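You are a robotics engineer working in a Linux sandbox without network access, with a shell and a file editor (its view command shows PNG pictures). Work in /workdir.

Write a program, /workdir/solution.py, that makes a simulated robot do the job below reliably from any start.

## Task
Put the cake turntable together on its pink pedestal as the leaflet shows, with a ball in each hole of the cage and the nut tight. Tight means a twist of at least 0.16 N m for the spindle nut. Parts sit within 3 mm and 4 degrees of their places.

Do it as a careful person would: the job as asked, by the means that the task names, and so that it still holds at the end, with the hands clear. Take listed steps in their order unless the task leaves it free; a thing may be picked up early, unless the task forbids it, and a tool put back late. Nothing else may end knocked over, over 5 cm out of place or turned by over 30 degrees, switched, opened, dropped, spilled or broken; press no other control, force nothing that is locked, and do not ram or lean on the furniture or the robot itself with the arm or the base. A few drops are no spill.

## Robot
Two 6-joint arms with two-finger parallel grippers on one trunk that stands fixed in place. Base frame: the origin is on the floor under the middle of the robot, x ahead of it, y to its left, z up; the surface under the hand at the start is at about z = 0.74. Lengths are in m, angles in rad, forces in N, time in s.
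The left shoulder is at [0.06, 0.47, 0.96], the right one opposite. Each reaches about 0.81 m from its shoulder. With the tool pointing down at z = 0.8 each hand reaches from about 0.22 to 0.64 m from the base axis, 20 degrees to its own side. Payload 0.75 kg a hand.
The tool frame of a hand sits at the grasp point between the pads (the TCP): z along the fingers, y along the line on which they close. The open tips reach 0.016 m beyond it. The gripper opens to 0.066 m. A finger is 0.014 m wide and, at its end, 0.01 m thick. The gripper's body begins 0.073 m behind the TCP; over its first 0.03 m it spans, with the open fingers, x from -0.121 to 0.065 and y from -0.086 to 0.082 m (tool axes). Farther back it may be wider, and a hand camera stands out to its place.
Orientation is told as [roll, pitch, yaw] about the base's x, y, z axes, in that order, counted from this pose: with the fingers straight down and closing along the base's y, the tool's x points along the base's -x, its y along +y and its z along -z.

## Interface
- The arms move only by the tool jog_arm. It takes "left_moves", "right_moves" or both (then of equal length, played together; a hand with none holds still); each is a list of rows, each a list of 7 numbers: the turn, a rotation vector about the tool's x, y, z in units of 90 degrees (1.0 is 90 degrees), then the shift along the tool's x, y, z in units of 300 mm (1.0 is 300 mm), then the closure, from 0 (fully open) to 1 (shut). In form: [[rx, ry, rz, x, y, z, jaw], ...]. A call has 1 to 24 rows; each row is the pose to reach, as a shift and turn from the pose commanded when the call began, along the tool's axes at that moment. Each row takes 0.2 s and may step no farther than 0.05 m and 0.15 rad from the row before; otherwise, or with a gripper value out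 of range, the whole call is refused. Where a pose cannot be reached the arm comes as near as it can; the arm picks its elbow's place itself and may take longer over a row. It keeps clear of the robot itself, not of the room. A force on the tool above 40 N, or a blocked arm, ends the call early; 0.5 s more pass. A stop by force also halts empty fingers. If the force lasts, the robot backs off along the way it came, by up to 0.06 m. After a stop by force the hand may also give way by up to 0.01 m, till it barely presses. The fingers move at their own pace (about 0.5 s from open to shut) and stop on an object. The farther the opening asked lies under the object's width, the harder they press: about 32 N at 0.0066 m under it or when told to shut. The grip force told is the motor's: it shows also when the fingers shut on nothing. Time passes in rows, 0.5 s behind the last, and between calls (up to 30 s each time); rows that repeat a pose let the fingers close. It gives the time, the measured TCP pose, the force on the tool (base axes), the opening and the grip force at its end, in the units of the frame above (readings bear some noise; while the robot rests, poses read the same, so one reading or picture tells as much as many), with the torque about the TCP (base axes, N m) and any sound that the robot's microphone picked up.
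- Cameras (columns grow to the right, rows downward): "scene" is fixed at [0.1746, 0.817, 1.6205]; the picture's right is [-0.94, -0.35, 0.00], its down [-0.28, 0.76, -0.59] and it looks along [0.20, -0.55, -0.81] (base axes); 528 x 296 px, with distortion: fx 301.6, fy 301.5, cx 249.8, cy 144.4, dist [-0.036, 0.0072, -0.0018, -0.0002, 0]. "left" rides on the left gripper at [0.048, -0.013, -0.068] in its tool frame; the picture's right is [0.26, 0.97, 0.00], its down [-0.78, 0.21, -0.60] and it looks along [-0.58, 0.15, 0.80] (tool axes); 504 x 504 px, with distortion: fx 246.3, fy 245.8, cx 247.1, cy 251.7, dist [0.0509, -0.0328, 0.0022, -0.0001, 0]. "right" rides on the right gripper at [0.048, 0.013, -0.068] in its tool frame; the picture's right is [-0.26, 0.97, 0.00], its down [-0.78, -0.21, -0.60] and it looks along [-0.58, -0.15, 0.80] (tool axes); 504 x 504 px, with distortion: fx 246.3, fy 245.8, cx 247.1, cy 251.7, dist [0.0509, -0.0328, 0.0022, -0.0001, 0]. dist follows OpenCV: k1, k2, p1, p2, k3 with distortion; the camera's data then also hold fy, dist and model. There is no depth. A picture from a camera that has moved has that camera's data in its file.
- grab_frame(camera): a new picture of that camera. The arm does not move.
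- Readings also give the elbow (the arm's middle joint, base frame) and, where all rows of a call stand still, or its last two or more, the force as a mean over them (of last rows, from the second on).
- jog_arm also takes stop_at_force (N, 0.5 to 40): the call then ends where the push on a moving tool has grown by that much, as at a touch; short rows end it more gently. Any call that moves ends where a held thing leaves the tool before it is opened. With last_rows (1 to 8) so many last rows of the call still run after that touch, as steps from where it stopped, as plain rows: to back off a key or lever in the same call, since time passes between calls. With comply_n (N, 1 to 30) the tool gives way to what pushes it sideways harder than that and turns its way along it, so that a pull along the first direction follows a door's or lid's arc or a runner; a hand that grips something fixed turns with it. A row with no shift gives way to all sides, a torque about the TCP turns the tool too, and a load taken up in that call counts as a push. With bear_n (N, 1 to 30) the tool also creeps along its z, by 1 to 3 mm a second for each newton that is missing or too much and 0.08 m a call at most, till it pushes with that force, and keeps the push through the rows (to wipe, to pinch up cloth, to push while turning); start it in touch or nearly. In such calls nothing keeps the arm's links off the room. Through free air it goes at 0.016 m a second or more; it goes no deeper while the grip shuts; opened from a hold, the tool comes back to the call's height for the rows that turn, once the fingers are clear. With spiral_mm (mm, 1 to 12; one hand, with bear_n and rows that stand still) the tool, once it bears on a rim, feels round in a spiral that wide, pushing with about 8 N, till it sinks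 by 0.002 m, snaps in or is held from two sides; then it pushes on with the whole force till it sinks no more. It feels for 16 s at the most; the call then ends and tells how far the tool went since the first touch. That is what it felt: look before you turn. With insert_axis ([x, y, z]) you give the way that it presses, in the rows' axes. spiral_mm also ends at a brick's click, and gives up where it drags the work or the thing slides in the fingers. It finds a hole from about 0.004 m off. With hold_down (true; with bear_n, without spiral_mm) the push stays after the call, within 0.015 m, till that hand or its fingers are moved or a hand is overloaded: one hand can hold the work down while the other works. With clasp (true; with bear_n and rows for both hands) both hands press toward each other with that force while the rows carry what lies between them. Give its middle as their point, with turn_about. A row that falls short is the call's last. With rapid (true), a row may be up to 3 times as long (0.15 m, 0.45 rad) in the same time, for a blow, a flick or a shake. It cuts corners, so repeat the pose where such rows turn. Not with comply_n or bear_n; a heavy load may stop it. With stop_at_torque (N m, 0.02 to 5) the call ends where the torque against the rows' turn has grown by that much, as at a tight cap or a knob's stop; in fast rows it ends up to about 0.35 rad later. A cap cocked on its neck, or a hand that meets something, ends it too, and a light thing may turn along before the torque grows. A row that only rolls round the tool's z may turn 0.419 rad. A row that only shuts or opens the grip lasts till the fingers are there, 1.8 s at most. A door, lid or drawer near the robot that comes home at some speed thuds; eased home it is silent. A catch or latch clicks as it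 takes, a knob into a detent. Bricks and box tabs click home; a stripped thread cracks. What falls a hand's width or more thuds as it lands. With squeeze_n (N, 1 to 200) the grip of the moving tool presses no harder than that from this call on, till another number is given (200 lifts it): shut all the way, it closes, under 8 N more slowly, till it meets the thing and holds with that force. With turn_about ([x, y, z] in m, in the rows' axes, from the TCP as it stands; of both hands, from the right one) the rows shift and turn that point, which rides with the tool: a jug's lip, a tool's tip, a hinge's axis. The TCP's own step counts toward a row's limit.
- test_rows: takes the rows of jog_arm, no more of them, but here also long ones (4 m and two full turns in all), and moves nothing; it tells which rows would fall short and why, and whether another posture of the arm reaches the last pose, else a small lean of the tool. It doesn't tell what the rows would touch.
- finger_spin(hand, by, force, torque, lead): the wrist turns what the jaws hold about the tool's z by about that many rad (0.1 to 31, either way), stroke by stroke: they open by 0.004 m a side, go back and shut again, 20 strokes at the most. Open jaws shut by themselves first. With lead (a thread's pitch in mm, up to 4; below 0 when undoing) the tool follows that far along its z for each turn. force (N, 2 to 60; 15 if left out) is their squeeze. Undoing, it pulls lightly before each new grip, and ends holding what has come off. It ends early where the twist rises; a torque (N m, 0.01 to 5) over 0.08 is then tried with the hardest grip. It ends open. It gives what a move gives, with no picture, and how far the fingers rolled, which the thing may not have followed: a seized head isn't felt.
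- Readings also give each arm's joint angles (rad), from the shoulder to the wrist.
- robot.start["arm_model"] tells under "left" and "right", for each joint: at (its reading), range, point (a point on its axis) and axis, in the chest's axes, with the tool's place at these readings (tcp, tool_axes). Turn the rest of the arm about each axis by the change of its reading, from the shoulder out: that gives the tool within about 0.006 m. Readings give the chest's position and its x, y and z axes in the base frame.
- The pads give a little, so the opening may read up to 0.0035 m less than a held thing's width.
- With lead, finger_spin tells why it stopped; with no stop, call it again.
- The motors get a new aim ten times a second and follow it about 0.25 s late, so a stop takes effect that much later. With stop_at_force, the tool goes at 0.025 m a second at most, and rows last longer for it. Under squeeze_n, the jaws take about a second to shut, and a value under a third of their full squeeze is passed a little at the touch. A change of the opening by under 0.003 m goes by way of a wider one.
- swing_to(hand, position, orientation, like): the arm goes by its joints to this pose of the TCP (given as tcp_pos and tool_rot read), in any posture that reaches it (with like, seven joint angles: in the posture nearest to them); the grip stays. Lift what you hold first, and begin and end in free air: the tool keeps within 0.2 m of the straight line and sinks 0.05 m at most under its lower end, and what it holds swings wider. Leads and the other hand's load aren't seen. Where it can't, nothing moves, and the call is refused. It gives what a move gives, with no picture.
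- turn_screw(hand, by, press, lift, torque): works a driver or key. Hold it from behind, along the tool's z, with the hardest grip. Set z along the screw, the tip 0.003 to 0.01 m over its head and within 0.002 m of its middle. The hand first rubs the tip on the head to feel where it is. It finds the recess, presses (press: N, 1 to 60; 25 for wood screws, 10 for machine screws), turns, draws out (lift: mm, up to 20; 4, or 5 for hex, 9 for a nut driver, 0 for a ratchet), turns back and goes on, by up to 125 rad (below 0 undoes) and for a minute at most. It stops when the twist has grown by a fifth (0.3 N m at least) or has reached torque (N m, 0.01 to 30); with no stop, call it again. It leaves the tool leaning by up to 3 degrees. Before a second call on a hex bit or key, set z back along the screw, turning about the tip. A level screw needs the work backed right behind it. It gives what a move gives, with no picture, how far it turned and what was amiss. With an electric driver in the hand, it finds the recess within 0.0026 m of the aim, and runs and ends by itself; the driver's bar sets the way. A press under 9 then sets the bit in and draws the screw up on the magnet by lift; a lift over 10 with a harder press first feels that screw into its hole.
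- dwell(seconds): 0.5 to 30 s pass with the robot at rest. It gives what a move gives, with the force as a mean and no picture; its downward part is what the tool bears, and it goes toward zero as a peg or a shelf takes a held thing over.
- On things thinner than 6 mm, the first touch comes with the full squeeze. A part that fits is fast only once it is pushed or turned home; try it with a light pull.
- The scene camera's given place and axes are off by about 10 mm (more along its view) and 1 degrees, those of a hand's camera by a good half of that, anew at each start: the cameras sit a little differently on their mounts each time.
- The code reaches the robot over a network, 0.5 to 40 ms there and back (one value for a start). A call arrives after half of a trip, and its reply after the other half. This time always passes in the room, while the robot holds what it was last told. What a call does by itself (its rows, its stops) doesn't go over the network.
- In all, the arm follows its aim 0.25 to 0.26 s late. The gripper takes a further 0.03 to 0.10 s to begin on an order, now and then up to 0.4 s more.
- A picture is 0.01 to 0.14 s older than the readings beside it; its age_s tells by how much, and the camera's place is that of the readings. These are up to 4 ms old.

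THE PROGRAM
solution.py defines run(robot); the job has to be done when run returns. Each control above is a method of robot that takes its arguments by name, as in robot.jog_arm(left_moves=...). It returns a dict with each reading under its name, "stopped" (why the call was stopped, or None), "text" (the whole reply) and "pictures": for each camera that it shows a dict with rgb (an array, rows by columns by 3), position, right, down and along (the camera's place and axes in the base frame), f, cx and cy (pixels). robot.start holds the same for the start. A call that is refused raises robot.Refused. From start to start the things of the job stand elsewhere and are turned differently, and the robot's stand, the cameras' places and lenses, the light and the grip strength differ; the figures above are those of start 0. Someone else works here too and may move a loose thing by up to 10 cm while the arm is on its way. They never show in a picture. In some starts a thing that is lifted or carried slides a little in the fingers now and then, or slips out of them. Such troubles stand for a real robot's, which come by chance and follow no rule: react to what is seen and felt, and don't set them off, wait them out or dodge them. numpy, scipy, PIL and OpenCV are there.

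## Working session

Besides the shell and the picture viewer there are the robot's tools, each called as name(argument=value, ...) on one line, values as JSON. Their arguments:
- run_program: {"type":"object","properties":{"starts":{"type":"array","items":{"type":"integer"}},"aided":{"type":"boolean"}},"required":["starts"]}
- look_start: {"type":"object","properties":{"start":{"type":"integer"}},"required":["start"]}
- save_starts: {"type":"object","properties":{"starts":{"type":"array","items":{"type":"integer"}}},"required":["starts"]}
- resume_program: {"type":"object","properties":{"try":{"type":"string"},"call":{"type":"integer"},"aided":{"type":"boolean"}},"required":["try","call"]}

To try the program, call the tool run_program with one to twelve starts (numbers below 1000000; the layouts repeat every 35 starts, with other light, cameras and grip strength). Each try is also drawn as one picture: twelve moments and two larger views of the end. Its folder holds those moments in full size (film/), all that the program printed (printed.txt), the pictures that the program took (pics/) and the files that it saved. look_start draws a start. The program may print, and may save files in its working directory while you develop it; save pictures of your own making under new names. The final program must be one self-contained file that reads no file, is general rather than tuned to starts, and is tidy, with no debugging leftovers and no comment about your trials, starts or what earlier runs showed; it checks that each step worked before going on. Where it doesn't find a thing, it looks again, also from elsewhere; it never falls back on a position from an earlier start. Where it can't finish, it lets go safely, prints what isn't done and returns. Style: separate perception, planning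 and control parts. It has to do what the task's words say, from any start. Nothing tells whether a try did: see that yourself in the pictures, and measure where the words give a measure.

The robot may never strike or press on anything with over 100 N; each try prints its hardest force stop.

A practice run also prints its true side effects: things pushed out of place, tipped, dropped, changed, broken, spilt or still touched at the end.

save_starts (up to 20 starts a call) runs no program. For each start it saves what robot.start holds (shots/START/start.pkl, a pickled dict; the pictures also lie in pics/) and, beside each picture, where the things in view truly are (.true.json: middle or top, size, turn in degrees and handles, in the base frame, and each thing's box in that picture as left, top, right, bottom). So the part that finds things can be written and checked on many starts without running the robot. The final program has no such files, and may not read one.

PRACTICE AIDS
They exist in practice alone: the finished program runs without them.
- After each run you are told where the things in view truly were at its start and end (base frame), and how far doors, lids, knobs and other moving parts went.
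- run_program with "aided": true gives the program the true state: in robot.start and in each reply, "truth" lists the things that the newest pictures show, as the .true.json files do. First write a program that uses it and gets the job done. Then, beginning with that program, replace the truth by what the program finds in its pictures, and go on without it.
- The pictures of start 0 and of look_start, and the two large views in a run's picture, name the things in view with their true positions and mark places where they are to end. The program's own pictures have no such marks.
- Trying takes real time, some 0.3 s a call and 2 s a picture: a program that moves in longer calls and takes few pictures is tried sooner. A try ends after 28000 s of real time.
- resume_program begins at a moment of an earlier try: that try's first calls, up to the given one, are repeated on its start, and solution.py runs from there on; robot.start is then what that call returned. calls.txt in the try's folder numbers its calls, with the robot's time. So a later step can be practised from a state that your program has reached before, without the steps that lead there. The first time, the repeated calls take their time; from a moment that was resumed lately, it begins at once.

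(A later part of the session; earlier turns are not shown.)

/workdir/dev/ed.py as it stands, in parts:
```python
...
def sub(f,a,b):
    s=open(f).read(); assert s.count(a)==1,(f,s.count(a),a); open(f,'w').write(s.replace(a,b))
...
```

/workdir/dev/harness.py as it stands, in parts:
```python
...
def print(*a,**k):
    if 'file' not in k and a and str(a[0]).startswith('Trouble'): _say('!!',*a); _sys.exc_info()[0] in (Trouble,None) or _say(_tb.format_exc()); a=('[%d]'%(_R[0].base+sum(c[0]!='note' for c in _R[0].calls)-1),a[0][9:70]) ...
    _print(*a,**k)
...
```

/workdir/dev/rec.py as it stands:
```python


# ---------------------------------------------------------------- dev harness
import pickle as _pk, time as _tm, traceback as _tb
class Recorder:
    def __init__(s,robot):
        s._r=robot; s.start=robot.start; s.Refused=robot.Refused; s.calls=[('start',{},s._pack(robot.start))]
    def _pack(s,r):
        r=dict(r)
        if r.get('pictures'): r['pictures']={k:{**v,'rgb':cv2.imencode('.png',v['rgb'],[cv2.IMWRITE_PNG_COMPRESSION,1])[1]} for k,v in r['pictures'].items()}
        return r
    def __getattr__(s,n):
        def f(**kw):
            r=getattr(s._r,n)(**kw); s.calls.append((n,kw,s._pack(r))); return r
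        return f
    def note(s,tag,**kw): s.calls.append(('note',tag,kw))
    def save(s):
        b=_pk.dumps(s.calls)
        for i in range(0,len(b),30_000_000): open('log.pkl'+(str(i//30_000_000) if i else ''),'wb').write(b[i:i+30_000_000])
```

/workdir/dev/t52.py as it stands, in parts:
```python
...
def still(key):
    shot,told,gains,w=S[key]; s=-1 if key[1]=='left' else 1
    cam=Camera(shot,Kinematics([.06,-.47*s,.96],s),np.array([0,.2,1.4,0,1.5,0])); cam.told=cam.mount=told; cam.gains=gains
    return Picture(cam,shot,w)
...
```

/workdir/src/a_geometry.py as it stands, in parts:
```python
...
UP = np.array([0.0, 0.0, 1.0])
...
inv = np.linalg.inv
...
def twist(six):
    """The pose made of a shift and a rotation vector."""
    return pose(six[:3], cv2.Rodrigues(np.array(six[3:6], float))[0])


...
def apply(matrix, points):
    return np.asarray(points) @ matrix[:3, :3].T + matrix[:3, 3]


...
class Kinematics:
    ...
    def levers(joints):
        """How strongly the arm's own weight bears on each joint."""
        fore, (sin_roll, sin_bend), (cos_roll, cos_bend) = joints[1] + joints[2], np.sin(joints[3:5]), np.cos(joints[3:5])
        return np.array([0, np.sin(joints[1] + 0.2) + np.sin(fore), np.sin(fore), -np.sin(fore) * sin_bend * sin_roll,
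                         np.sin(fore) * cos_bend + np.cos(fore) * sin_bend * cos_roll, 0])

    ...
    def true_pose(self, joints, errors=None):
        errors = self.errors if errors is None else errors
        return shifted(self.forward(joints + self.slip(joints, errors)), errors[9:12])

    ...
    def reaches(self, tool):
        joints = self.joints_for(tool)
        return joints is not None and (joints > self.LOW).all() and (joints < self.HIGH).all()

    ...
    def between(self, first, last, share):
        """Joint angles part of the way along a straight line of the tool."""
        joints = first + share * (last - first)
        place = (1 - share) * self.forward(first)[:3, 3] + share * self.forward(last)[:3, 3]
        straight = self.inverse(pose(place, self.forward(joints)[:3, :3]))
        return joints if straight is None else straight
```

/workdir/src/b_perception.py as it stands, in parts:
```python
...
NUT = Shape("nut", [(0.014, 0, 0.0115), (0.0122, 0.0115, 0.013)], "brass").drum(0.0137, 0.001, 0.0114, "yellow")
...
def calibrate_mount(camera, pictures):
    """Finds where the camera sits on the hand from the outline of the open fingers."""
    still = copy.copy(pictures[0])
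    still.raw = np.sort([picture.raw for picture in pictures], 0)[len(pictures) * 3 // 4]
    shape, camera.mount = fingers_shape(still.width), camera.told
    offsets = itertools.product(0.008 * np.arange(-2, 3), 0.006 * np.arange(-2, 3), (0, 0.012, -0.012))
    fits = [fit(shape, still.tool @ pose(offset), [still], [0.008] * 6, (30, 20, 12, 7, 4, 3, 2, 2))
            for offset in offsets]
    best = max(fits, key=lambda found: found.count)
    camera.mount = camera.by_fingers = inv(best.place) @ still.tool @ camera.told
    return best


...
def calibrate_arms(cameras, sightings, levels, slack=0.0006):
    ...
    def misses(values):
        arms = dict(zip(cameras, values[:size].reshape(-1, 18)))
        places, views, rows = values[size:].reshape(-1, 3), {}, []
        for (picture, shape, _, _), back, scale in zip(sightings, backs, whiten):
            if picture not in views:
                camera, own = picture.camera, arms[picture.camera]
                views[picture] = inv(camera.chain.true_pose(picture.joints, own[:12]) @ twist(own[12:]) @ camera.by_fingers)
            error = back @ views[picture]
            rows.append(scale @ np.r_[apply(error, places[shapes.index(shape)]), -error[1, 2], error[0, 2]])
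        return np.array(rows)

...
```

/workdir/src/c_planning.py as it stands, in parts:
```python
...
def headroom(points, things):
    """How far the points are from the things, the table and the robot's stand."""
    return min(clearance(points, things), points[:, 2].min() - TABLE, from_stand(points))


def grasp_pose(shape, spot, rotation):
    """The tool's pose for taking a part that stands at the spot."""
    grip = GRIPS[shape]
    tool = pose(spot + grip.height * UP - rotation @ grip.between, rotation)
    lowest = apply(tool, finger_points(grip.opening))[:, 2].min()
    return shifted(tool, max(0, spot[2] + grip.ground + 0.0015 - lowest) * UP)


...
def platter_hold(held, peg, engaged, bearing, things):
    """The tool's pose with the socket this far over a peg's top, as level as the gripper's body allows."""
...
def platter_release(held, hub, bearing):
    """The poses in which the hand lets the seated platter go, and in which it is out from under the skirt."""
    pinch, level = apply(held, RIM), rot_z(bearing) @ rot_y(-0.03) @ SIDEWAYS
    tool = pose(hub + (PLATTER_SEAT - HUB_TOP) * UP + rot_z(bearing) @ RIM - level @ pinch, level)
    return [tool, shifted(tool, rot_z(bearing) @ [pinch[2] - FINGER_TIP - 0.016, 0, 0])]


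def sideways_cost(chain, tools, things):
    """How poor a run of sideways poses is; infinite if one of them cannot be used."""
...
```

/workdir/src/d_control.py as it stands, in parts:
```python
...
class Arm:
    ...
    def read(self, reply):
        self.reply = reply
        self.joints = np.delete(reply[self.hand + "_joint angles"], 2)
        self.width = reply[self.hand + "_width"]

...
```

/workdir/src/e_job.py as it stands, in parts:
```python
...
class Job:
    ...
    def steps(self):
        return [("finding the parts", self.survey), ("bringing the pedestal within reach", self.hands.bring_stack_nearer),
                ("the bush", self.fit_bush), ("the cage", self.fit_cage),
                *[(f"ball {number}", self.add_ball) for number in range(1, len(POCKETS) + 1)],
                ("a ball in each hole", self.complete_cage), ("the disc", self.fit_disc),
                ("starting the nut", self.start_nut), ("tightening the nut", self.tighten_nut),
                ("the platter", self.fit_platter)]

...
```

```bash
cd /workdir; cat src/c_planning.py
```

```text
# ======================================================================================================
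# Planning
# ======================================================================================================

@dataclass
class Grip:
    """How a part is taken from above: which point of its axis goes to which point between the fingers."""
    height: float
    between: tuple
    ground: float  # the face under the fingertips
    width: float
    opening: float


GRIPS = {
    PEDESTAL: Grip(0.068, (0.003, 0, FINGER_TIP), RACE, 0.010, 0.036),
    BUSH: Grip(0.022, (0.003, 0, FINGER_TIP), 0.0, 0.018, 0.040),
    CAGE: Grip(0.0095, (0.003, 0, FINGER_TIP), CAGE_PLATE, 0.0295, 0.048),
    BALL: Grip(0.011, (0.0005, 0, 0.0085), 0.0, 0.019, 0.034),  # the fingertips stay above a tray's ring seats
    DISC: Grip(0.008, (0.003, 0, FINGER_TIP), 0.0053, 0.040, 0.058),
    NUT: Grip(0.003, (0, 0, FINGER_TIP), 0.0, 0.028, 0.044),
}
LEANS = (0.0, 0.08, 0.16, 0.24, 0.32, 0.4, 0.48, 0.56, 0.64, 0.72, 0.8)
SLIDES = (0.0, -0.0035, 0.0035)  # a ball beside a tray's rim is taken off the middle of the pads
PACES = {BALL: 0.012, PLATTER: 0.02}  # these are carried more slowly than the rest
OPEN = 0.066
UPRIGHT_REACH = 0.575  # how far from the shoulder an upright hand works with ease
STROKE, STROKES = 2.7, 12  # the wrist's roll to either side, and more strokes than the thread can take
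TIGHT, FIRM = 0.33, 0.2  # N m; the nut must stand the first twist once, or the second one over four steps
OFFERING = pose([0.42, 0.0, 1.0], attitude(-np.pi / 2, np.pi / 2, -np.pi / 2))  # the left hand, held out to the right
SIDEWAYS = np.array([[0.0, 0, 1], [1, 0, 0], [0, 1, 0]])  # a level tool that points along x and closes up and down


@functools.lru_cache(64)
def finger_points(width):
    return np.array([[x, side * (width / 2 + y), FINGER_TIP - back]
                     for side in (1, -1) for back in (0, 0.01, 0.022, 0.036, 0.052, 0.07)
                     for x in np.linspace(min(-0.008, FINGER_BACK - 0.35 * back), FINGER_FRONT + 0.21 * back, 3)
                     for y in (0.095 * back, max(0.01, 0.003 + 0.42 * back))])


def body_points():
    """Points on the fingers' rail, the housing of the camera, and the wrist."""
    rail = itertools.product((-0.035, 0, 0.035), np.linspace(-0.086, 0.086, 9), (-0.073, -0.088, -0.103))
    front = itertools.product((-0.09, -0.06, 0.05), (-0.035, -0.012, 0.012, 0.035), (-0.066, -0.1))
    ends = itertools.product((-0.121, 0.065), (-0.035, -0.012, 0.012, 0.035), np.linspace(-0.066, -0.13, 7))
    wrist = [radius * way + back * UP for way in compass(8)
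             for radius, back in ((0.045, -0.14), (0.045, -0.17), (0.045, -0.2), (0.022, -0.24))]
    return np.array([*rail, *front, *ends, *wrist])


BODY = body_points()


def surface_points(shape):
    return np.array([radius * way + height * UP for radius, bottom, top in shape.bodies
                     for height in (bottom, top) for way in compass(8 + int(radius * 300))])


def clearance(points, things):
    """The least distance from the points to any of the things."""
    middle = points.mean(0)
    reach = norm(points - middle, axis=1).max() + 0.28
    return min([thing.distance(points).min() for thing in things if norm(thing.spot - middle) < reach], default=1.0)


def from_stand(points):
    return (np.c_[points[:, 0], abs(points[:, 1:])] - STAND).max(1).min()


def headroom(points, things):
    """How far the points are from the things, the table and the robot's stand."""
    return min(clearance(points, things), points[:, 2].min() - TABLE, from_stand(points))


def grasp_pose(shape, spot, rotation):
    """The tool's pose for taking a part that stands at the spot."""
    grip = GRIPS[shape]
    tool = pose(spot + grip.height * UP - rotation @ grip.between, rotation)
    lowest = apply(tool, finger_points(grip.opening))[:, 2].min()
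    return shifted(tool, max(0, spot[2] + grip.ground + 0.0015 - lowest) * UP)


def stance_cost(chain, tool, grip, things, limit=np.inf):
    """How poor a pose is for fine work with a straight way up from it; infinite if unusable or over the limit."""
    if not chain.reaches(tool):
        return np.inf
    joints = chain.joints_for(tool)
    strain = 2 * max(0, 0.55 - joints[4]) + 4 * max(0, 0.9 - joints[2]) + 0.03 * joints[5] ** 2 + 0.1 * joints[3] ** 2
    if strain > limit or not chain.reaches(shifted(tool, 0.016 * UP)):
        return np.inf
    housing = headroom(apply(tool, BODY), things)
    fingers = clearance(apply(tool, np.r_[finger_points(grip.opening), finger_points(grip.width)]), things)
    if fingers < -0.004 or housing < 0.002:
        return np.inf
    crowding = max(0, 1 - fingers / 0.008) ** 2 + max(0, 1 - housing / 0.025) ** 2
    crowding += 3 * norm(tool[:2, 2]) * (fingers < 0)  # only upright fingers can grip while they rest on a rim
    snags = sum(norm(untwist(inv(snag) @ tool) / np.repeat([0.03, 0.35], 3)) < 1 for snag in chain.snags)
    return crowding + strain + snags + (not chain.reaches(shifted(tool, 0.05 * UP)))


def lean_cost(lean):
    return 2.5 * lean ** 2 + 0.3 * lean


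def best_grasp(chain, shape, spot, things, leans=LEANS, slides=(0.0,)):
    """The cost and pose of the best way to close the fingers round a part at the spot."""
    best = (np.inf, None)
    for lean, slide, turn in itertools.product(leans, slides, np.arange(-10, 11) * np.pi / 12):
        cost = lean_cost(lean) + 30 * abs(slide)
        if cost < best[0]:
            rotation = attitude(chain.heading_to(spot) + turn, lean)
            tool = grasp_pose(shape, spot + slide * rotation[:, 0] * [1, 1, 0], rotation)
            cost += stance_cost(chain, tool, GRIPS[shape], things, best[0] - cost)
            best = (cost, tool) if cost < best[0] else best
    return best


def best_placing(chain, held, spot, grip, things):
    """The cost and tool pose for standing a round part upright on a spot; held is its pose in the hand."""
    tools = [pose(spot, rot_z(turn)) @ inv(held) for turn in np.arange(36) * np.pi / 18]
    return min(((stance_cost(chain, tool, grip, things), tool) for tool in tools), key=lambda option: option[0])


def best_righting(chain, thing, spot, things):
    """The cost and grasp for a bush on its side: leaned along it, so that the opposite lean stands it up."""
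    options, grip = [(np.inf, None)], GRIPS[BUSH]
    for place in (thing.place, BUSH.turned_over(thing.place)):
        heading = np.arctan2(-place[1, 2], -place[0, 2])
        for lean, roll in itertools.product(np.arange(0.35, 0.86, 0.07), (0, np.pi)):
            rotation = attitude(heading, lean, roll)
            tool = pose(apply(place, 0.028 * UP) - rotation @ [0, 0, 0.004], rotation)
            lowest = apply(tool, finger_points(grip.opening))[:, 2].min()
            tool = shifted(tool, (place[2, 3] - BUSH.radius + 0.001 - lowest) * UP)
            cost = stance_cost(chain, tool, grip, things)
            if np.isfinite(cost):
                blind = 2 * (roll > 0 and spot[2] > TABLE + TRAY_RIM)  # the camera would end beneath the hand
                cost += best_placing(chain, inv(tool) @ place, spot, grip, things)[0] + blind + abs(lean - 0.7) - 0.7
                options.append((cost, tool))
    return min(options, key=lambda option: option[0])


def best_transfer(chain, thing, spot, things, leans=LEANS):
    """The cost and the grasp with which one arm can take a part and stand it on the spot."""
    others = [other for other in things if other is not thing]
    if thing.lying:
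        return best_righting(chain, thing, spot, others)
    if thing.shape is BALL or (thing.shape is NUT and spot[2] > TABLE + RACE):  # these need not arrive quite upright
        slides = SLIDES if thing.shape is BALL else (0.0,)
        cost, tool = best_grasp(chain, thing.shape, thing.spot, others, leans, slides)
        return cost + best_grasp(chain, thing.shape, spot, others)[0], tool
    best = (np.inf, None)
    for lean in leans:
        if lean_cost(lean) > best[0]:
            break
        cost, tool = best_grasp(chain, thing.shape, thing.spot, others, [lean])
        if tool is not None:
            cost += best_placing(chain, inv(tool) @ pose(thing.spot), spot, GRIPS[thing.shape], others)[0]
            best = min(best, (cost, tool), key=lambda option: option[0])
    return best


def free_spots(shape, things):
    """Level spots among the things, and how much room a part would have on each; it may overhang a tray's rim."""
    spots = np.stack(np.meshgrid(np.arange(0.25, 0.6, 0.01), np.arange(-0.25, 0.8, 0.01), TABLE), -1).reshape(-1, 3)
    ground = [apply(thing.place, [*(TRAY_HALF * corner), 0]) for thing in things if thing.shape is TRAY
              for corner in itertools.product((1, -1), repeat=2)] + [thing.spot for thing in things]
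    hull, foot = cv2.convexHull(np.float32(ground)[:, :2].copy()), shape.bodies[0][0]
    rooms = [[cv2.pointPolygonTest(hull, (float(x), float(y)), True) - foot for x, y, _ in spots]]
    rooms += [thing.distance(spots + 0.008 * UP, True) - (foot if thing.shape is TRAY else shape.radius)
              for thing in things]
    spots[:, 2] = [floor_at(spot, things) for spot in spots]
    return spots, np.min(rooms, 0)


def relay_spots(thing, giver, taker, things):
    """Spots where one arm can set a part down for the other, best first."""
    spots, room = free_spots(thing.shape, [other for other in things if other is not thing])
    strain = [np.maximum(norm((spots - chain.shoulder)[:, :2], axis=1) - 0.55, 0) for chain in (giver, taker)]
    costs = strain[0] + 2 * strain[1] + 2 * np.maximum(0.03 - room, 0) + 0.02 * norm(spots - thing.spot, axis=1)
    costs += (0.1 if thing.shape is BALL else 0.02) * (spots[:, 2] == TABLE)
    return [spots[index] for index in np.argsort(costs) if room[index] > 0.005][:40:8]


def free_shifts(chain, things):
    """Free shifts of the turntable, the short ones first, and how far from the shoulder each one leaves it."""
    spot = next(thing.spot for thing in things if thing.shape is PEDESTAL)
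    loose = [thing for thing in things if not thing.fitted]
    for shift in (length * way for length in (0.02, 0.035, 0.045, 0.06, 0.08) for way in compass(24)):
        passed = spot + 0.004 * UP + np.outer([0.6, 1], shift)
        if min(thing.distance(passed, True).min() for thing in loose) > PEDESTAL.radius + 0.006:
            yield shift, norm((spot + shift - chain.shoulder)[:2])


def shift_nearer(chain, spot, things):
    """How to slide the turntable if the arm cannot stand upright over it with a bent elbow; else None."""
    def cost(option):
        return option[1] + 3 * max(0, option[1] - 0.605) + 2 * max(0, norm(option[0]) - 0.035)

    distance = norm((spot - chain.shoulder)[:2])
    shift, nearer = min(free_shifts(chain, things), key=cost, default=(None, distance))
    return shift if distance > max(UPRIGHT_REACH, nearer + 0.01) else None


def shift_clear(chain, things, wanted, cost_with):
    """How to slide the turntable out of the way to a wanted thing, at a cost that depends on the others; or None."""
    options = []
    for shift, distance in free_shifts(chain, things):
        cost = 40 * max(0, norm(shift) - 0.035) + 60 * max(0, distance - UPRIGHT_REACH)
        if cost < min((option[0] for option in options), default=np.inf) and distance < 0.61:
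            moved = [Thing(thing.shape, shifted(thing.place, shift * thing.fitted), thing.fitted)
                     for thing in things if thing is not wanted]
            options.append((cost + cost_with(moved), shift))
    cost, shift = min(options, key=lambda option: option[0], default=(np.inf, None))
    return shift if np.isfinite(cost) else None


def nut_attitude(chain, spot, roll):
    """A tool that points down over the spot, as straight as the reach allows, its last joint near the given angle."""
    options = [attitude(chain.heading_to(spot), lean, chain.sign * roll) for lean in np.arange(0, 0.09, 0.01)]
    return next((option for option in options if chain.reaches(grasp_pose(NUT, spot + 0.022 * UP, option))), options[-1])


def receiving(nut, back):
    """The right hand facing the offered nut from a distance, its fingers crosswise to those of the left one."""
    rotation = attitude(np.pi / 2, np.pi / 2, np.pi)
    return pose(apply(nut, GRIPS[NUT].height * UP), rotation) @ pose([0, 0, -FINGER_TIP - back])


def rim_grasp(spot, bearing, dip, depth):
    """The open hand round the platter's rim, the lower finger just under the skirt and in by the depth."""
    rotation = rot_z(bearing) @ rot_y(dip) @ SIDEWAYS
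    skirt = spot + rot_z(bearing) @ [RIM[0], 0, SKIRT]
    return pose(skirt - rotation @ [0.003, 0.003 - OPEN / 2, FINGER_TIP - depth], rotation)


def hanging(depth):
    """The pinched platter's pose in the hand: it droops about its skirt till it rests on the lower fingertip."""
    rotation = SIDEWAYS.T @ rot_y(np.arctan2(0.0085, depth))
    return pose([0.003, 0.001, FINGER_TIP - depth - 0.002] - rotation @ RIM, rotation)


def platter_hold(held, peg, engaged, bearing, things):
    """The tool's pose with the socket this far over a peg's top, as level as the gripper's body allows."""
    for tilt in np.arange(0, 0.45, 0.015):
        rotation = rot_z(bearing) @ rot_y(tilt)
        tool = pose(peg - engaged * (rotation[:, 2] if engaged > 0 else UP), rotation) @ inv(held)
        if headroom(apply(tool, BODY), things) > 0.006:
            return tool
    return None


def platter_lift(held, spot, bearing, things):
    """Poses that draw the platter off its post, or up from the tray, with the post's top on the socket's axis."""
    post = SOCKET_DEPTH if spot[2] > TABLE + 0.015 else 0.0
    first = max(0, TABLE + 0.026 - spot[2])
    return [platter_hold(held, spot + post * UP, post - first - rise, bearing, things) for rise in (0, 0.012, 0.024, 0.045)]


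def platter_release(held, hub, bearing):
    """The poses in which the hand lets the seated platter go, and in which it is out from under the skirt."""
    pinch, level = apply(held, RIM), rot_z(bearing) @ rot_y(-0.03) @ SIDEWAYS
    tool = pose(hub + (PLATTER_SEAT - HUB_TOP) * UP + rot_z(bearing) @ RIM - level @ pinch, level)
    return [tool, shifted(tool, rot_z(bearing) @ [pinch[2] - FINGER_TIP - 0.016, 0, 0])]


def sideways_cost(chain, tools, things):
    """How poor a run of sideways poses is; infinite if one of them cannot be used."""
    if any(tool is None or not chain.reaches(tool) for tool in tools):
        return np.inf
    bodies, joints = [apply(tool, BODY) for tool in tools], np.array([chain.joints_for(tool) for tool in tools])
    guard = min(from_stand(apply(chain.forward(angles), BODY)) for angles in joints)  # the robot goes by its readings
    if min(guard, *(headroom(body, things) for body in bodies)) < 0.004:
        return np.inf
    strain = np.maximum(0.5 - np.minimum(joints - chain.LOW, chain.HIGH - joints), 0).max(0).sum()
    raised = [thing for thing in things if thing.shape is not TRAY]
    return strain + max(0, 1 - min(guard, *(clearance(body, raised) for body in bodies)) / 0.04) ** 2


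def best_platter_placing(chain, held, hub, side, things):
    """The cost and bearing for lowering the platter on the hub, the hand coming from the given side."""
    options = []
    for bearing in chain.heading_to(hub) + side * np.arange(0.3, 2.0, 0.1):
        tools = [platter_hold(held, hub, engaged, bearing, things) for engaged in (-0.04, HUB_TOP - PLATTER_SEAT)]
        if tools[1] is not None:
            tilt = np.arccos(min(1, (tools[1] @ held)[2, 2]))
            options.append((sideways_cost(chain, tools + platter_release(held, hub, bearing), things) + 3 * tilt, bearing))
    return min(options, default=(np.inf, 0.0))


def rim_way(spot, bearing, dip, depth, things):
    """The hand's way to the platter's rim, and with the platter on into free air."""
    tool = rim_grasp(spot, bearing, dip, depth)
    return [tool @ pose([0, 0, -depth - 0.02]), tool, *platter_lift(hanging(depth), spot, bearing, things)]


def best_rim_way(chain, spot, side, dip, depth, things):
    """The cost and bearing of the best way to the rim of a platter on the spot, from the given side."""
    options = [(np.inf, 0.0)]
    for bearing in chain.heading_to(spot) + side * np.arange(0.5, 1.9, 0.15):
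        tool = rim_grasp(spot, bearing, dip, depth)
        ends = [tool, tool @ pose([0, 0, -depth - 0.02])]
        fingers = min(clearance(apply(end, finger_points(OPEN)), things) for end in ends)
        if fingers > 0.002 and np.isfinite(sideways_cost(chain, ends, things)):
            outlying = max(0, apply(tool, -0.2 * UP)[1] - spot[1] - 0.15)
            way = rim_way(spot, bearing, dip, depth, things)
            options.append((sideways_cost(chain, way, things) + 3 * outlying, bearing))
    return min(options)


def best_rim_grasp(chain, spot, hub, gap, things):
    """The side, bearing, dip and depth of the best pinch on the platter, given the gap under its skirt.

    The deeper the pinch, the less the platter droops."""
    options = []
    for side in (1, -1):
        later, _ = best_platter_placing(chain, hanging(0.025), hub, side, things)
        for dip in np.arange(0.25, 0.62, 0.05):
            depth = min(0.042, (gap - 0.002 - 0.013 * np.cos(dip)) / np.sin(dip))
            cost, bearing = best_rim_way(chain, spot, side, dip, depth, things)
            options.append((later + cost + dip - 30 * depth, side, bearing, dip, depth))
    cost, *grasp = min(options)
    if not np.isfinite(cost):
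        raise Trouble("there is no room to take the platter by its rim")
    return grasp


def parking(chain, origin, side, dip, depth, things):
    """A free spot for the pinched platter, well away from its origin, and the hand's way there."""
    spots, room = free_spots(PLATTER, things)
    costs = 30 * np.maximum(0.02 - room, 0) + 10 * abs(norm(spots - origin, axis=1) - 0.23)
    options = [(*best_rim_way(chain, spots[index], side, dip, depth, things), index)
               for index in [index for index in np.argsort(costs) if room[index] > 0.006][:150:5]]
    cost, bearing, index = min(options, key=lambda option: option[0] + costs[option[2]], default=(np.inf, 0, 0))
    if not np.isfinite(cost):
        raise Trouble("there is no room to set the platter aside")
    return spots[index], rim_way(spots[index], bearing, dip, depth, things)


def within_reach(chain, tool):
    """The pose itself, or the nearest one toward the shoulder that the arm reaches."""
    inward = unit((chain.shoulder - tool[:3, 3]) * [1, 1, 0])
    options = (shifted(tool, way * inward) for way in np.arange(0, 0.2, 0.005))
    return next((option for option in options if chain.reaches(option)), tool)


def route(chain, start, end, points, things):
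    """Poses that lead up, across and down to the end, as low as keeps the points clear of everything."""
    best = (-np.inf, [end])
    for direct, inward, rise in itertools.product((False, True), (0.0, 0.08, -0.06), (0.0, 0.025, 0.05, 0.08, 0.12)):
        level = max(start[2, 3], end[2, 3]) + rise
        corners = [within_reach(chain, shifted(tool, [-inward, 0, level - tool[2, 3]])) for tool in (start, end)]
        corners[0] = start if direct else corners[0]
        if not all(corner is start or chain.reaches(corner) for corner in corners):
            continue
        first, last = map(chain.joints_for, corners)
        count = 3 + int(norm(end[:3, 3] - start[:3, 3]) / 0.015 + abs(last - first).max() / 0.12)
        swept = [apply(chain.true_pose(chain.between(first, last, share)), points) for share in np.linspace(0, 1, count)]
        room = min(headroom(cloud, things) for cloud in swept)
        way = [corner for corner, tool in zip(corners, (start, end)) if norm(corner - tool) > 0.003] + [end]
        if room > 0.016:
            return way
        best = max(best, (room, way), key=lambda option: option[0])
    if best[0] < 0:
        raise Trouble("there is no clear way for the hand")
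    return best[1]


def viewpoint(chain, target, turn=0.0, lean=0.0, distance=0.17):
    """A pose in which the tool points at the target from a distance, leaned more if the reach asks it."""
    for more in np.arange(0, 0.7, 0.07):
        rotation = rot_z(chain.heading_to(target)) @ rot_y(-more) @ attitude(turn, lean)
        tool = pose(target - distance * rotation[:, 2], rotation)
        if chain.reaches(tool):
            return tool
    return None
```

```bash
cd /workdir; export OMP_NUM_THREADS=1 OPENBLAS_NUM_THREADS=1; cp -r src old/src_ctx12; cat dev/ed.py; cat > /tmp/e1.py <<'EOF'
from ed import *
sub(G, """        fore, (sin_roll, sin_bend), (cos_roll, cos_bend) = joints[1] + joints[2], np.sin(joints[3:5]), np.cos(joints[3:5])
""", """        fore = joints[1] + joints[2]
        (sin_roll, sin_bend), (cos_roll, cos_bend) = np.sin(joints[3:5]), np.cos(joints[3:5])
""")
sub(P, """                views[picture] = inv(camera.chain.true_pose(picture.joints, own[:12]) @ twist(own[12:]) @ camera.by_fingers)
""", """                tool = camera.chain.true_pose(picture.joints, own[:12])
                views[picture] = inv(tool @ twist(own[12:]) @ camera.by_fingers)
""")
sub(P, """    camera.mount = camera.by_fingers = inv(best.place) @ still.tool @ camera.told
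    return best
""", """    camera.mount = camera.by_fingers = inv(best.place) @ still.tool @ camera.told
""")
sub(C, """    return next((option for option in options if chain.reaches(grasp_pose(NUT, spot + 0.022 * UP, option))), options[-1])
""", """    above = spot + 0.022 * UP
    return next((option for option in options if chain.reaches(grasp_pose(NUT, above, option))), options[-1])
""")
sub(C, """    return [platter_hold(held, spot + post * UP, post - first - rise, bearing, things) for rise in (0, 0.012, 0.024, 0.045)]
""", """    return [platter_hold(held, spot + post * UP, post - first - rise, bearing, things)
            for rise in (0, 0.012, 0.024, 0.045)]
""")
sub(C, """            options.append((sideways_cost(chain, tools + platter_release(held, hub, bearing), things) + 3 * tilt, bearing))
""", """            tools += platter_release(held, hub, bearing)
            options.append((sideways_cost(chain, tools, things) + 3 * tilt, bearing))
""")
sub(C, """        swept = [apply(chain.true_pose(chain.between(first, last, share)), points) for share in np.linspace(0, 1, count)]
        room = min(headroom(cloud, things) for cloud in swept)
""", """        passed = [chain.true_pose(chain.between(first, last, share)) for share in np.linspace(0, 1, count)]
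        room = min(headroom(apply(tool, points), things) for tool in passed)
""")
sub(J, """        return [("finding the parts", self.survey), ("bringing the pedestal within reach", self.hands.bring_stack_nearer),
""", """        return [("finding the parts", self.survey), ("getting at the pedestal", self.hands.bring_stack_nearer),
""")
EOF
PYTHONPATH=dev:$PYTHONPATH python3 /tmp/e1.py; awk 'length>120 {print FILENAME": "FNR": "length}' src/*.py; cat dev/mk.sh; grep -n "calibrate_mount" -r dev/*.py | head; python3 -m pyflakes --version 2>&1 | head -1
```

```text
G,P,C,D,J=['/workdir/src/'+x for x in ('a_geometry.py','b_perception.py','c_planning.py','d_control.py','e_job.py')]
def sub(f,a,b):
    s=open(f).read(); assert s.count(a)==1,(f,s.count(a),a); open(f,'w').write(s.replace(a,b))
def block(f,start,end,new):
    s=open(f).read(); a=s.index(start); b=s.index(end,a+1) if end else len(s); open(f,'w').write(s[:a]+new+s[b:])
#!/bin/bash
# dev/mk.sh [LAST] [RUN CK] [extra file]
cd /workdir; R=None; [ -n "$2" ] && [ "$2" != "-" ] && R="('$2',$3)"
(cat src/*.py dev/rec.py; echo "RESUME=$R; LAST=${1:-99}"; cat dev/harness.py; [ -n "$4" ] && cat $4) > solution.py
cd /tmp && python3 -c "import sys; sys.path.insert(0,'/workdir'); import solution"; date +%T
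dev/p2.py:2:block(P,'def search(shape','def calibrate_mount','''def votes(shape, picture, middles, rotation, things):
dev/t1.py:6:        ps=[p for p in P if p.hand==h]; c.balance([p.raw for p in ps]); t=time.time(); f=calibrate_mount(c,ps[:4])
dev/t2.py:7:        ps=[p for p in P if p.hand==h]; c.balance([p.raw for p in ps]); calibrate_mount(c,ps[:4])
dev/t3.py:6:        ps=[p for p in P if p.hand==h]; c.balance([p.raw for p in ps]); calibrate_mount(c,ps[:4])
dev/t45.py:11:    sw=Ps[:n-5]; arm.camera.balance([p.raw for p in sw]); calibrate_mount(arm.camera,sw); room.note_landmarks(Ps); pictures+=Ps; cams.append(arm.camera); print(arm.hand,rss(),time.process_time()-t)
dev/t5.py:6:        ps=[p for p in P if p.hand==h]; c.balance([p.raw for p in ps]); calibrate_mount(c,ps[:4])
dev/t52.py:11:        p=still(key); f=calibrate_mount(p.camera,[p]); m=p.camera.mount[:3,3]*1e3
python3.13: No module named pyflakes
```

```bash
cd /workdir; export OMP_NUM_THREADS=1 OPENBLAS_NUM_THREADS=1; cat dev/rec.py; cat dev/harness.py; cat src/*.py > /tmp/final.py; python3 - <<'EOF'
import ast,re,collections
s=open('/tmp/final.py').read()
t=ast.parse(s)
names=collections.Counter(re.findall(r'[A-Za-z_][A-Za-z_0-9]*',s))
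for n in ast.walk(t):
    if isinstance(n,(ast.FunctionDef,ast.ClassDef)) and names[n.name]<2: print('unused',n.name)
    if isinstance(n,ast.Name) and isinstance(n.ctx,ast.Store) and names[n.id]<2: print('unused var',n.id,n.lineno)
    if isinstance(n,ast.Attribute) and isinstance(n.ctx,ast.Store) and names[n.attr]<2: print('unused attr',n.attr,n.lineno)
for f in ast.walk(t):
    if isinstance(f,ast.FunctionDef):
        loads={n.id for n in ast.walk(f) if isinstance(n,ast.Name) and isinstance(n.ctx,ast.Load)}
        for n in ast.walk(f):
            if isinstance(n,ast.Name) and isinstance(n.ctx,ast.Store) and n.id not in loads and n.id!='_': print('unused local',f.name,n.id)
        for a in f.args.args:
            if a.arg not in loads and a.arg!='self': print('unused arg',f.name,a.arg)
EOF
```

```text
# ---------------------------------------------------------------- dev harness
import pickle as _pk, time as _tm, traceback as _tb
class Recorder:
    def __init__(s,robot):
        s._r=robot; s.start=robot.start; s.Refused=robot.Refused; s.calls=[('start',{},s._pack(robot.start))]
    def _pack(s,r):
        r=dict(r)
        if r.get('pictures'): r['pictures']={k:{**v,'rgb':cv2.imencode('.png',v['rgb'],[cv2.IMWRITE_PNG_COMPRESSION,1])[1]} for k,v in r['pictures'].items()}
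        return r
    def __getattr__(s,n):
        def f(**kw):
            r=getattr(s._r,n)(**kw); s.calls.append((n,kw,s._pack(r))); return r
        return f
    def note(s,tag,**kw): s.calls.append(('note',tag,kw))
    def save(s):
        b=_pk.dumps(s.calls)
        for i in range(0,len(b),30_000_000): open('log.pkl'+(str(i//30_000_000) if i else ''),'wb').write(b[i:i+30_000_000])
import io as _io, sys as _sys
_SH={v.name:v for v in list(globals().values()) if isinstance(v,Shape)}
class _P(_pk.Pickler):
    def persistent_id(s,o):
        if isinstance(o,Shape) and _SH.get(o.name) is o: return 'S'+o.name
        if isinstance(o,Recorder): return 'robot'
        if isinstance(o,type) and globals().get(o.__name__) is o and o.__module__==Job.__module__: return 'C'+o.__name__
def _dump(job,f):
    job.room.sightings=[]
    for a in job.hands.arms: a.reply={k:v for k,v in a.reply.items() if k!='pictures'}
    _P(open(f,'wb')).dump(job)
def _load(f,robot):
    class U(_pk.Unpickler):
        def persistent_load(s,i): return robot if i=='robot' else _SH[i[1:]] if i[0]=='S' else globals()[i[1:]]
    return U(open(f,'rb')).load()
_LOG=open('dev.txt','w') if 'runs' in __import__('os').getcwd() or 1 else None
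_R=[None]
def _say(*a):
    r=_R[0]; n=r.base+sum(c[0]!='note' for c in r.calls)-1 if r else 0
    print(n,*[np.round(x*1e3,1).tolist() if isinstance(x,np.ndarray) else round(x,3) if isinstance(x,float) else x for x in a],file=_LOG,flush=True)
_fit0=fit
def fit(shape,guess,pictures,doubt,*a,**k):
    f=_fit0(shape,guess,pictures,doubt,*a,**k)
    if _R[0] and _R[0].on and len(pictures)==1:
        _say('  fit',shape.name,f.place[:3,3],'moved',f.place[:3,3]-guess[:3,3],'tilt',f.place[:2,2],float(f.share),f.count) if shape.name not in('holes',"platter's side",'socket') or len(k)+len(a)==1 and doubt[0]==.003 else 0
        p=pictures[0]; _R[0].note('fit',name=shape.name,count=f.count,shape=(shape.bodies,shape.edges,shape.walls) if shape.name=='turntable' else None,rel=inv(p.place)@f.place,guess=inv(p.place)@guess,share=f.share,mount=p.camera.mount,gains=p.camera.gains,errors=p.camera.chain.errors,told=p.camera.told)
    return f
_move0=Arm.move
def _move(s,*t,**k):
    r=_move0(s,*t,**k)
    if _R[0].on: _say(' ',s.hand[0],'move',t[-1][:3,3],'lean %.2f'%np.arccos(min(1,-t[-1][2,2])),'miss',s.tool[:3,3]-t[-1][:3,3],'w %.1f'%(s.width*1e3),r or '')
    return r
Arm.move=_move
_open0=Arm.set_opening
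def _open(s,w,*a,**k):
    r=_open0(s,w,*a,**k); _say(' ',s.hand[0],'jaw',w,'w %.1f'%(s.width*1e3),s.reply[s.hand+'_grasp_force'],r or ''); return r
Arm.set_opening=_open
_held0=fit_held
def fit_held(shape,held,picture):
    h=_held0(shape,held,picture); _say('  held',shape.name,*((h[:3,3],h[:3,2],'at',(picture.tool@h)[:3,3],(picture.tool@h)[:2,2]) if h is not None else ['NONE'])); return h
_rough0=roughness
def roughness(p,s):
    r=_rough0(p,s); print(' r %s'%(r if r is None else round(r,2)),end='',file=_LOG); return r
_roll0=Arm.roll
def _roll(s,*a,**k):
    r=_roll0(s,*a,**k); _say('  roll %.3f -> %.3f wind %.2f'%(a[0],s.joints[5],s.wind_up),s.reply[s.hand+'_ft_torque'][2],s.tool[:3,3],'w %.1f'%(s.width*1e3),s.reply['stopped'] or ''); return r
_nudge0=Arm.nudge
def _nudge(s,by):
    _nudge0(s,by); _say('  nudge',by,s.tool[:3,3])
Arm.nudge=_nudge
Arm.roll=_roll
_print=print
def print(*a,**k):
    if 'file' not in k and a and str(a[0]).startswith('Trouble'): _say('!!',*a); _sys.exc_info()[0] in (Trouble,None) or _say(_tb.format_exc()); a=('[%d]'%(_R[0].base+sum(c[0]!='note' for c in _R[0].calls)-1),a[0][9:70]); k={'end':' '}
    _print(*a,**k)
def run(robot):
    robot=_R[0]=Recorder(robot); robot.base=0; robot.on=False; first=0
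    try:
        if RESUME:
            job=_load(f'/workdir/runs/{RESUME[0]}/ck{RESUME[1]}.pkl',robot); first=RESUME[1]+(RESUME[0]<'027'); [a.chain.__dict__.setdefault("snags",[]) for a in job.hands.arms]; robot.base=job.ncall
        else: job=Job(robot)
        for k,(name,step) in list(enumerate(job.steps()))[first:LAST]:
            job.ncall=robot.base+sum(c[0]!='note' for c in robot.calls)-1; robot.on=k>0
            _dump(job,f'ck{k}.pkl'); _say('STEP',k,name); t0=_tm.process_time(); ok=job.persist(step); _say('cpu',_tm.process_time()-t0)
            if k==0:
                for t in job.room.things: _say(t.shape.name,t.spot)
            if not ok: print('FAILED',k,name); break
        else:
            job.ncall=robot.base+sum(c[0]!='note' for c in robot.calls)-1; _dump(job,f'ck{k+1}.pkl'); _say('STEP',k+1); print('ok',k)
        if LAST>20: job.persist(job.withdraw)
    except Exception: print(_tb.format_exc()[-600:])
    robot.save()
unused arg ball_likeness shape
unused arg ball_likeness rotation
unused local go trail
unused local go trail
unused local go trail
unused local go trail
```

```bash
cd /workdir; export OMP_NUM_THREADS=1 OPENBLAS_NUM_THREADS=1; dev/mk.sh 99
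```

```text
01:58:53
```

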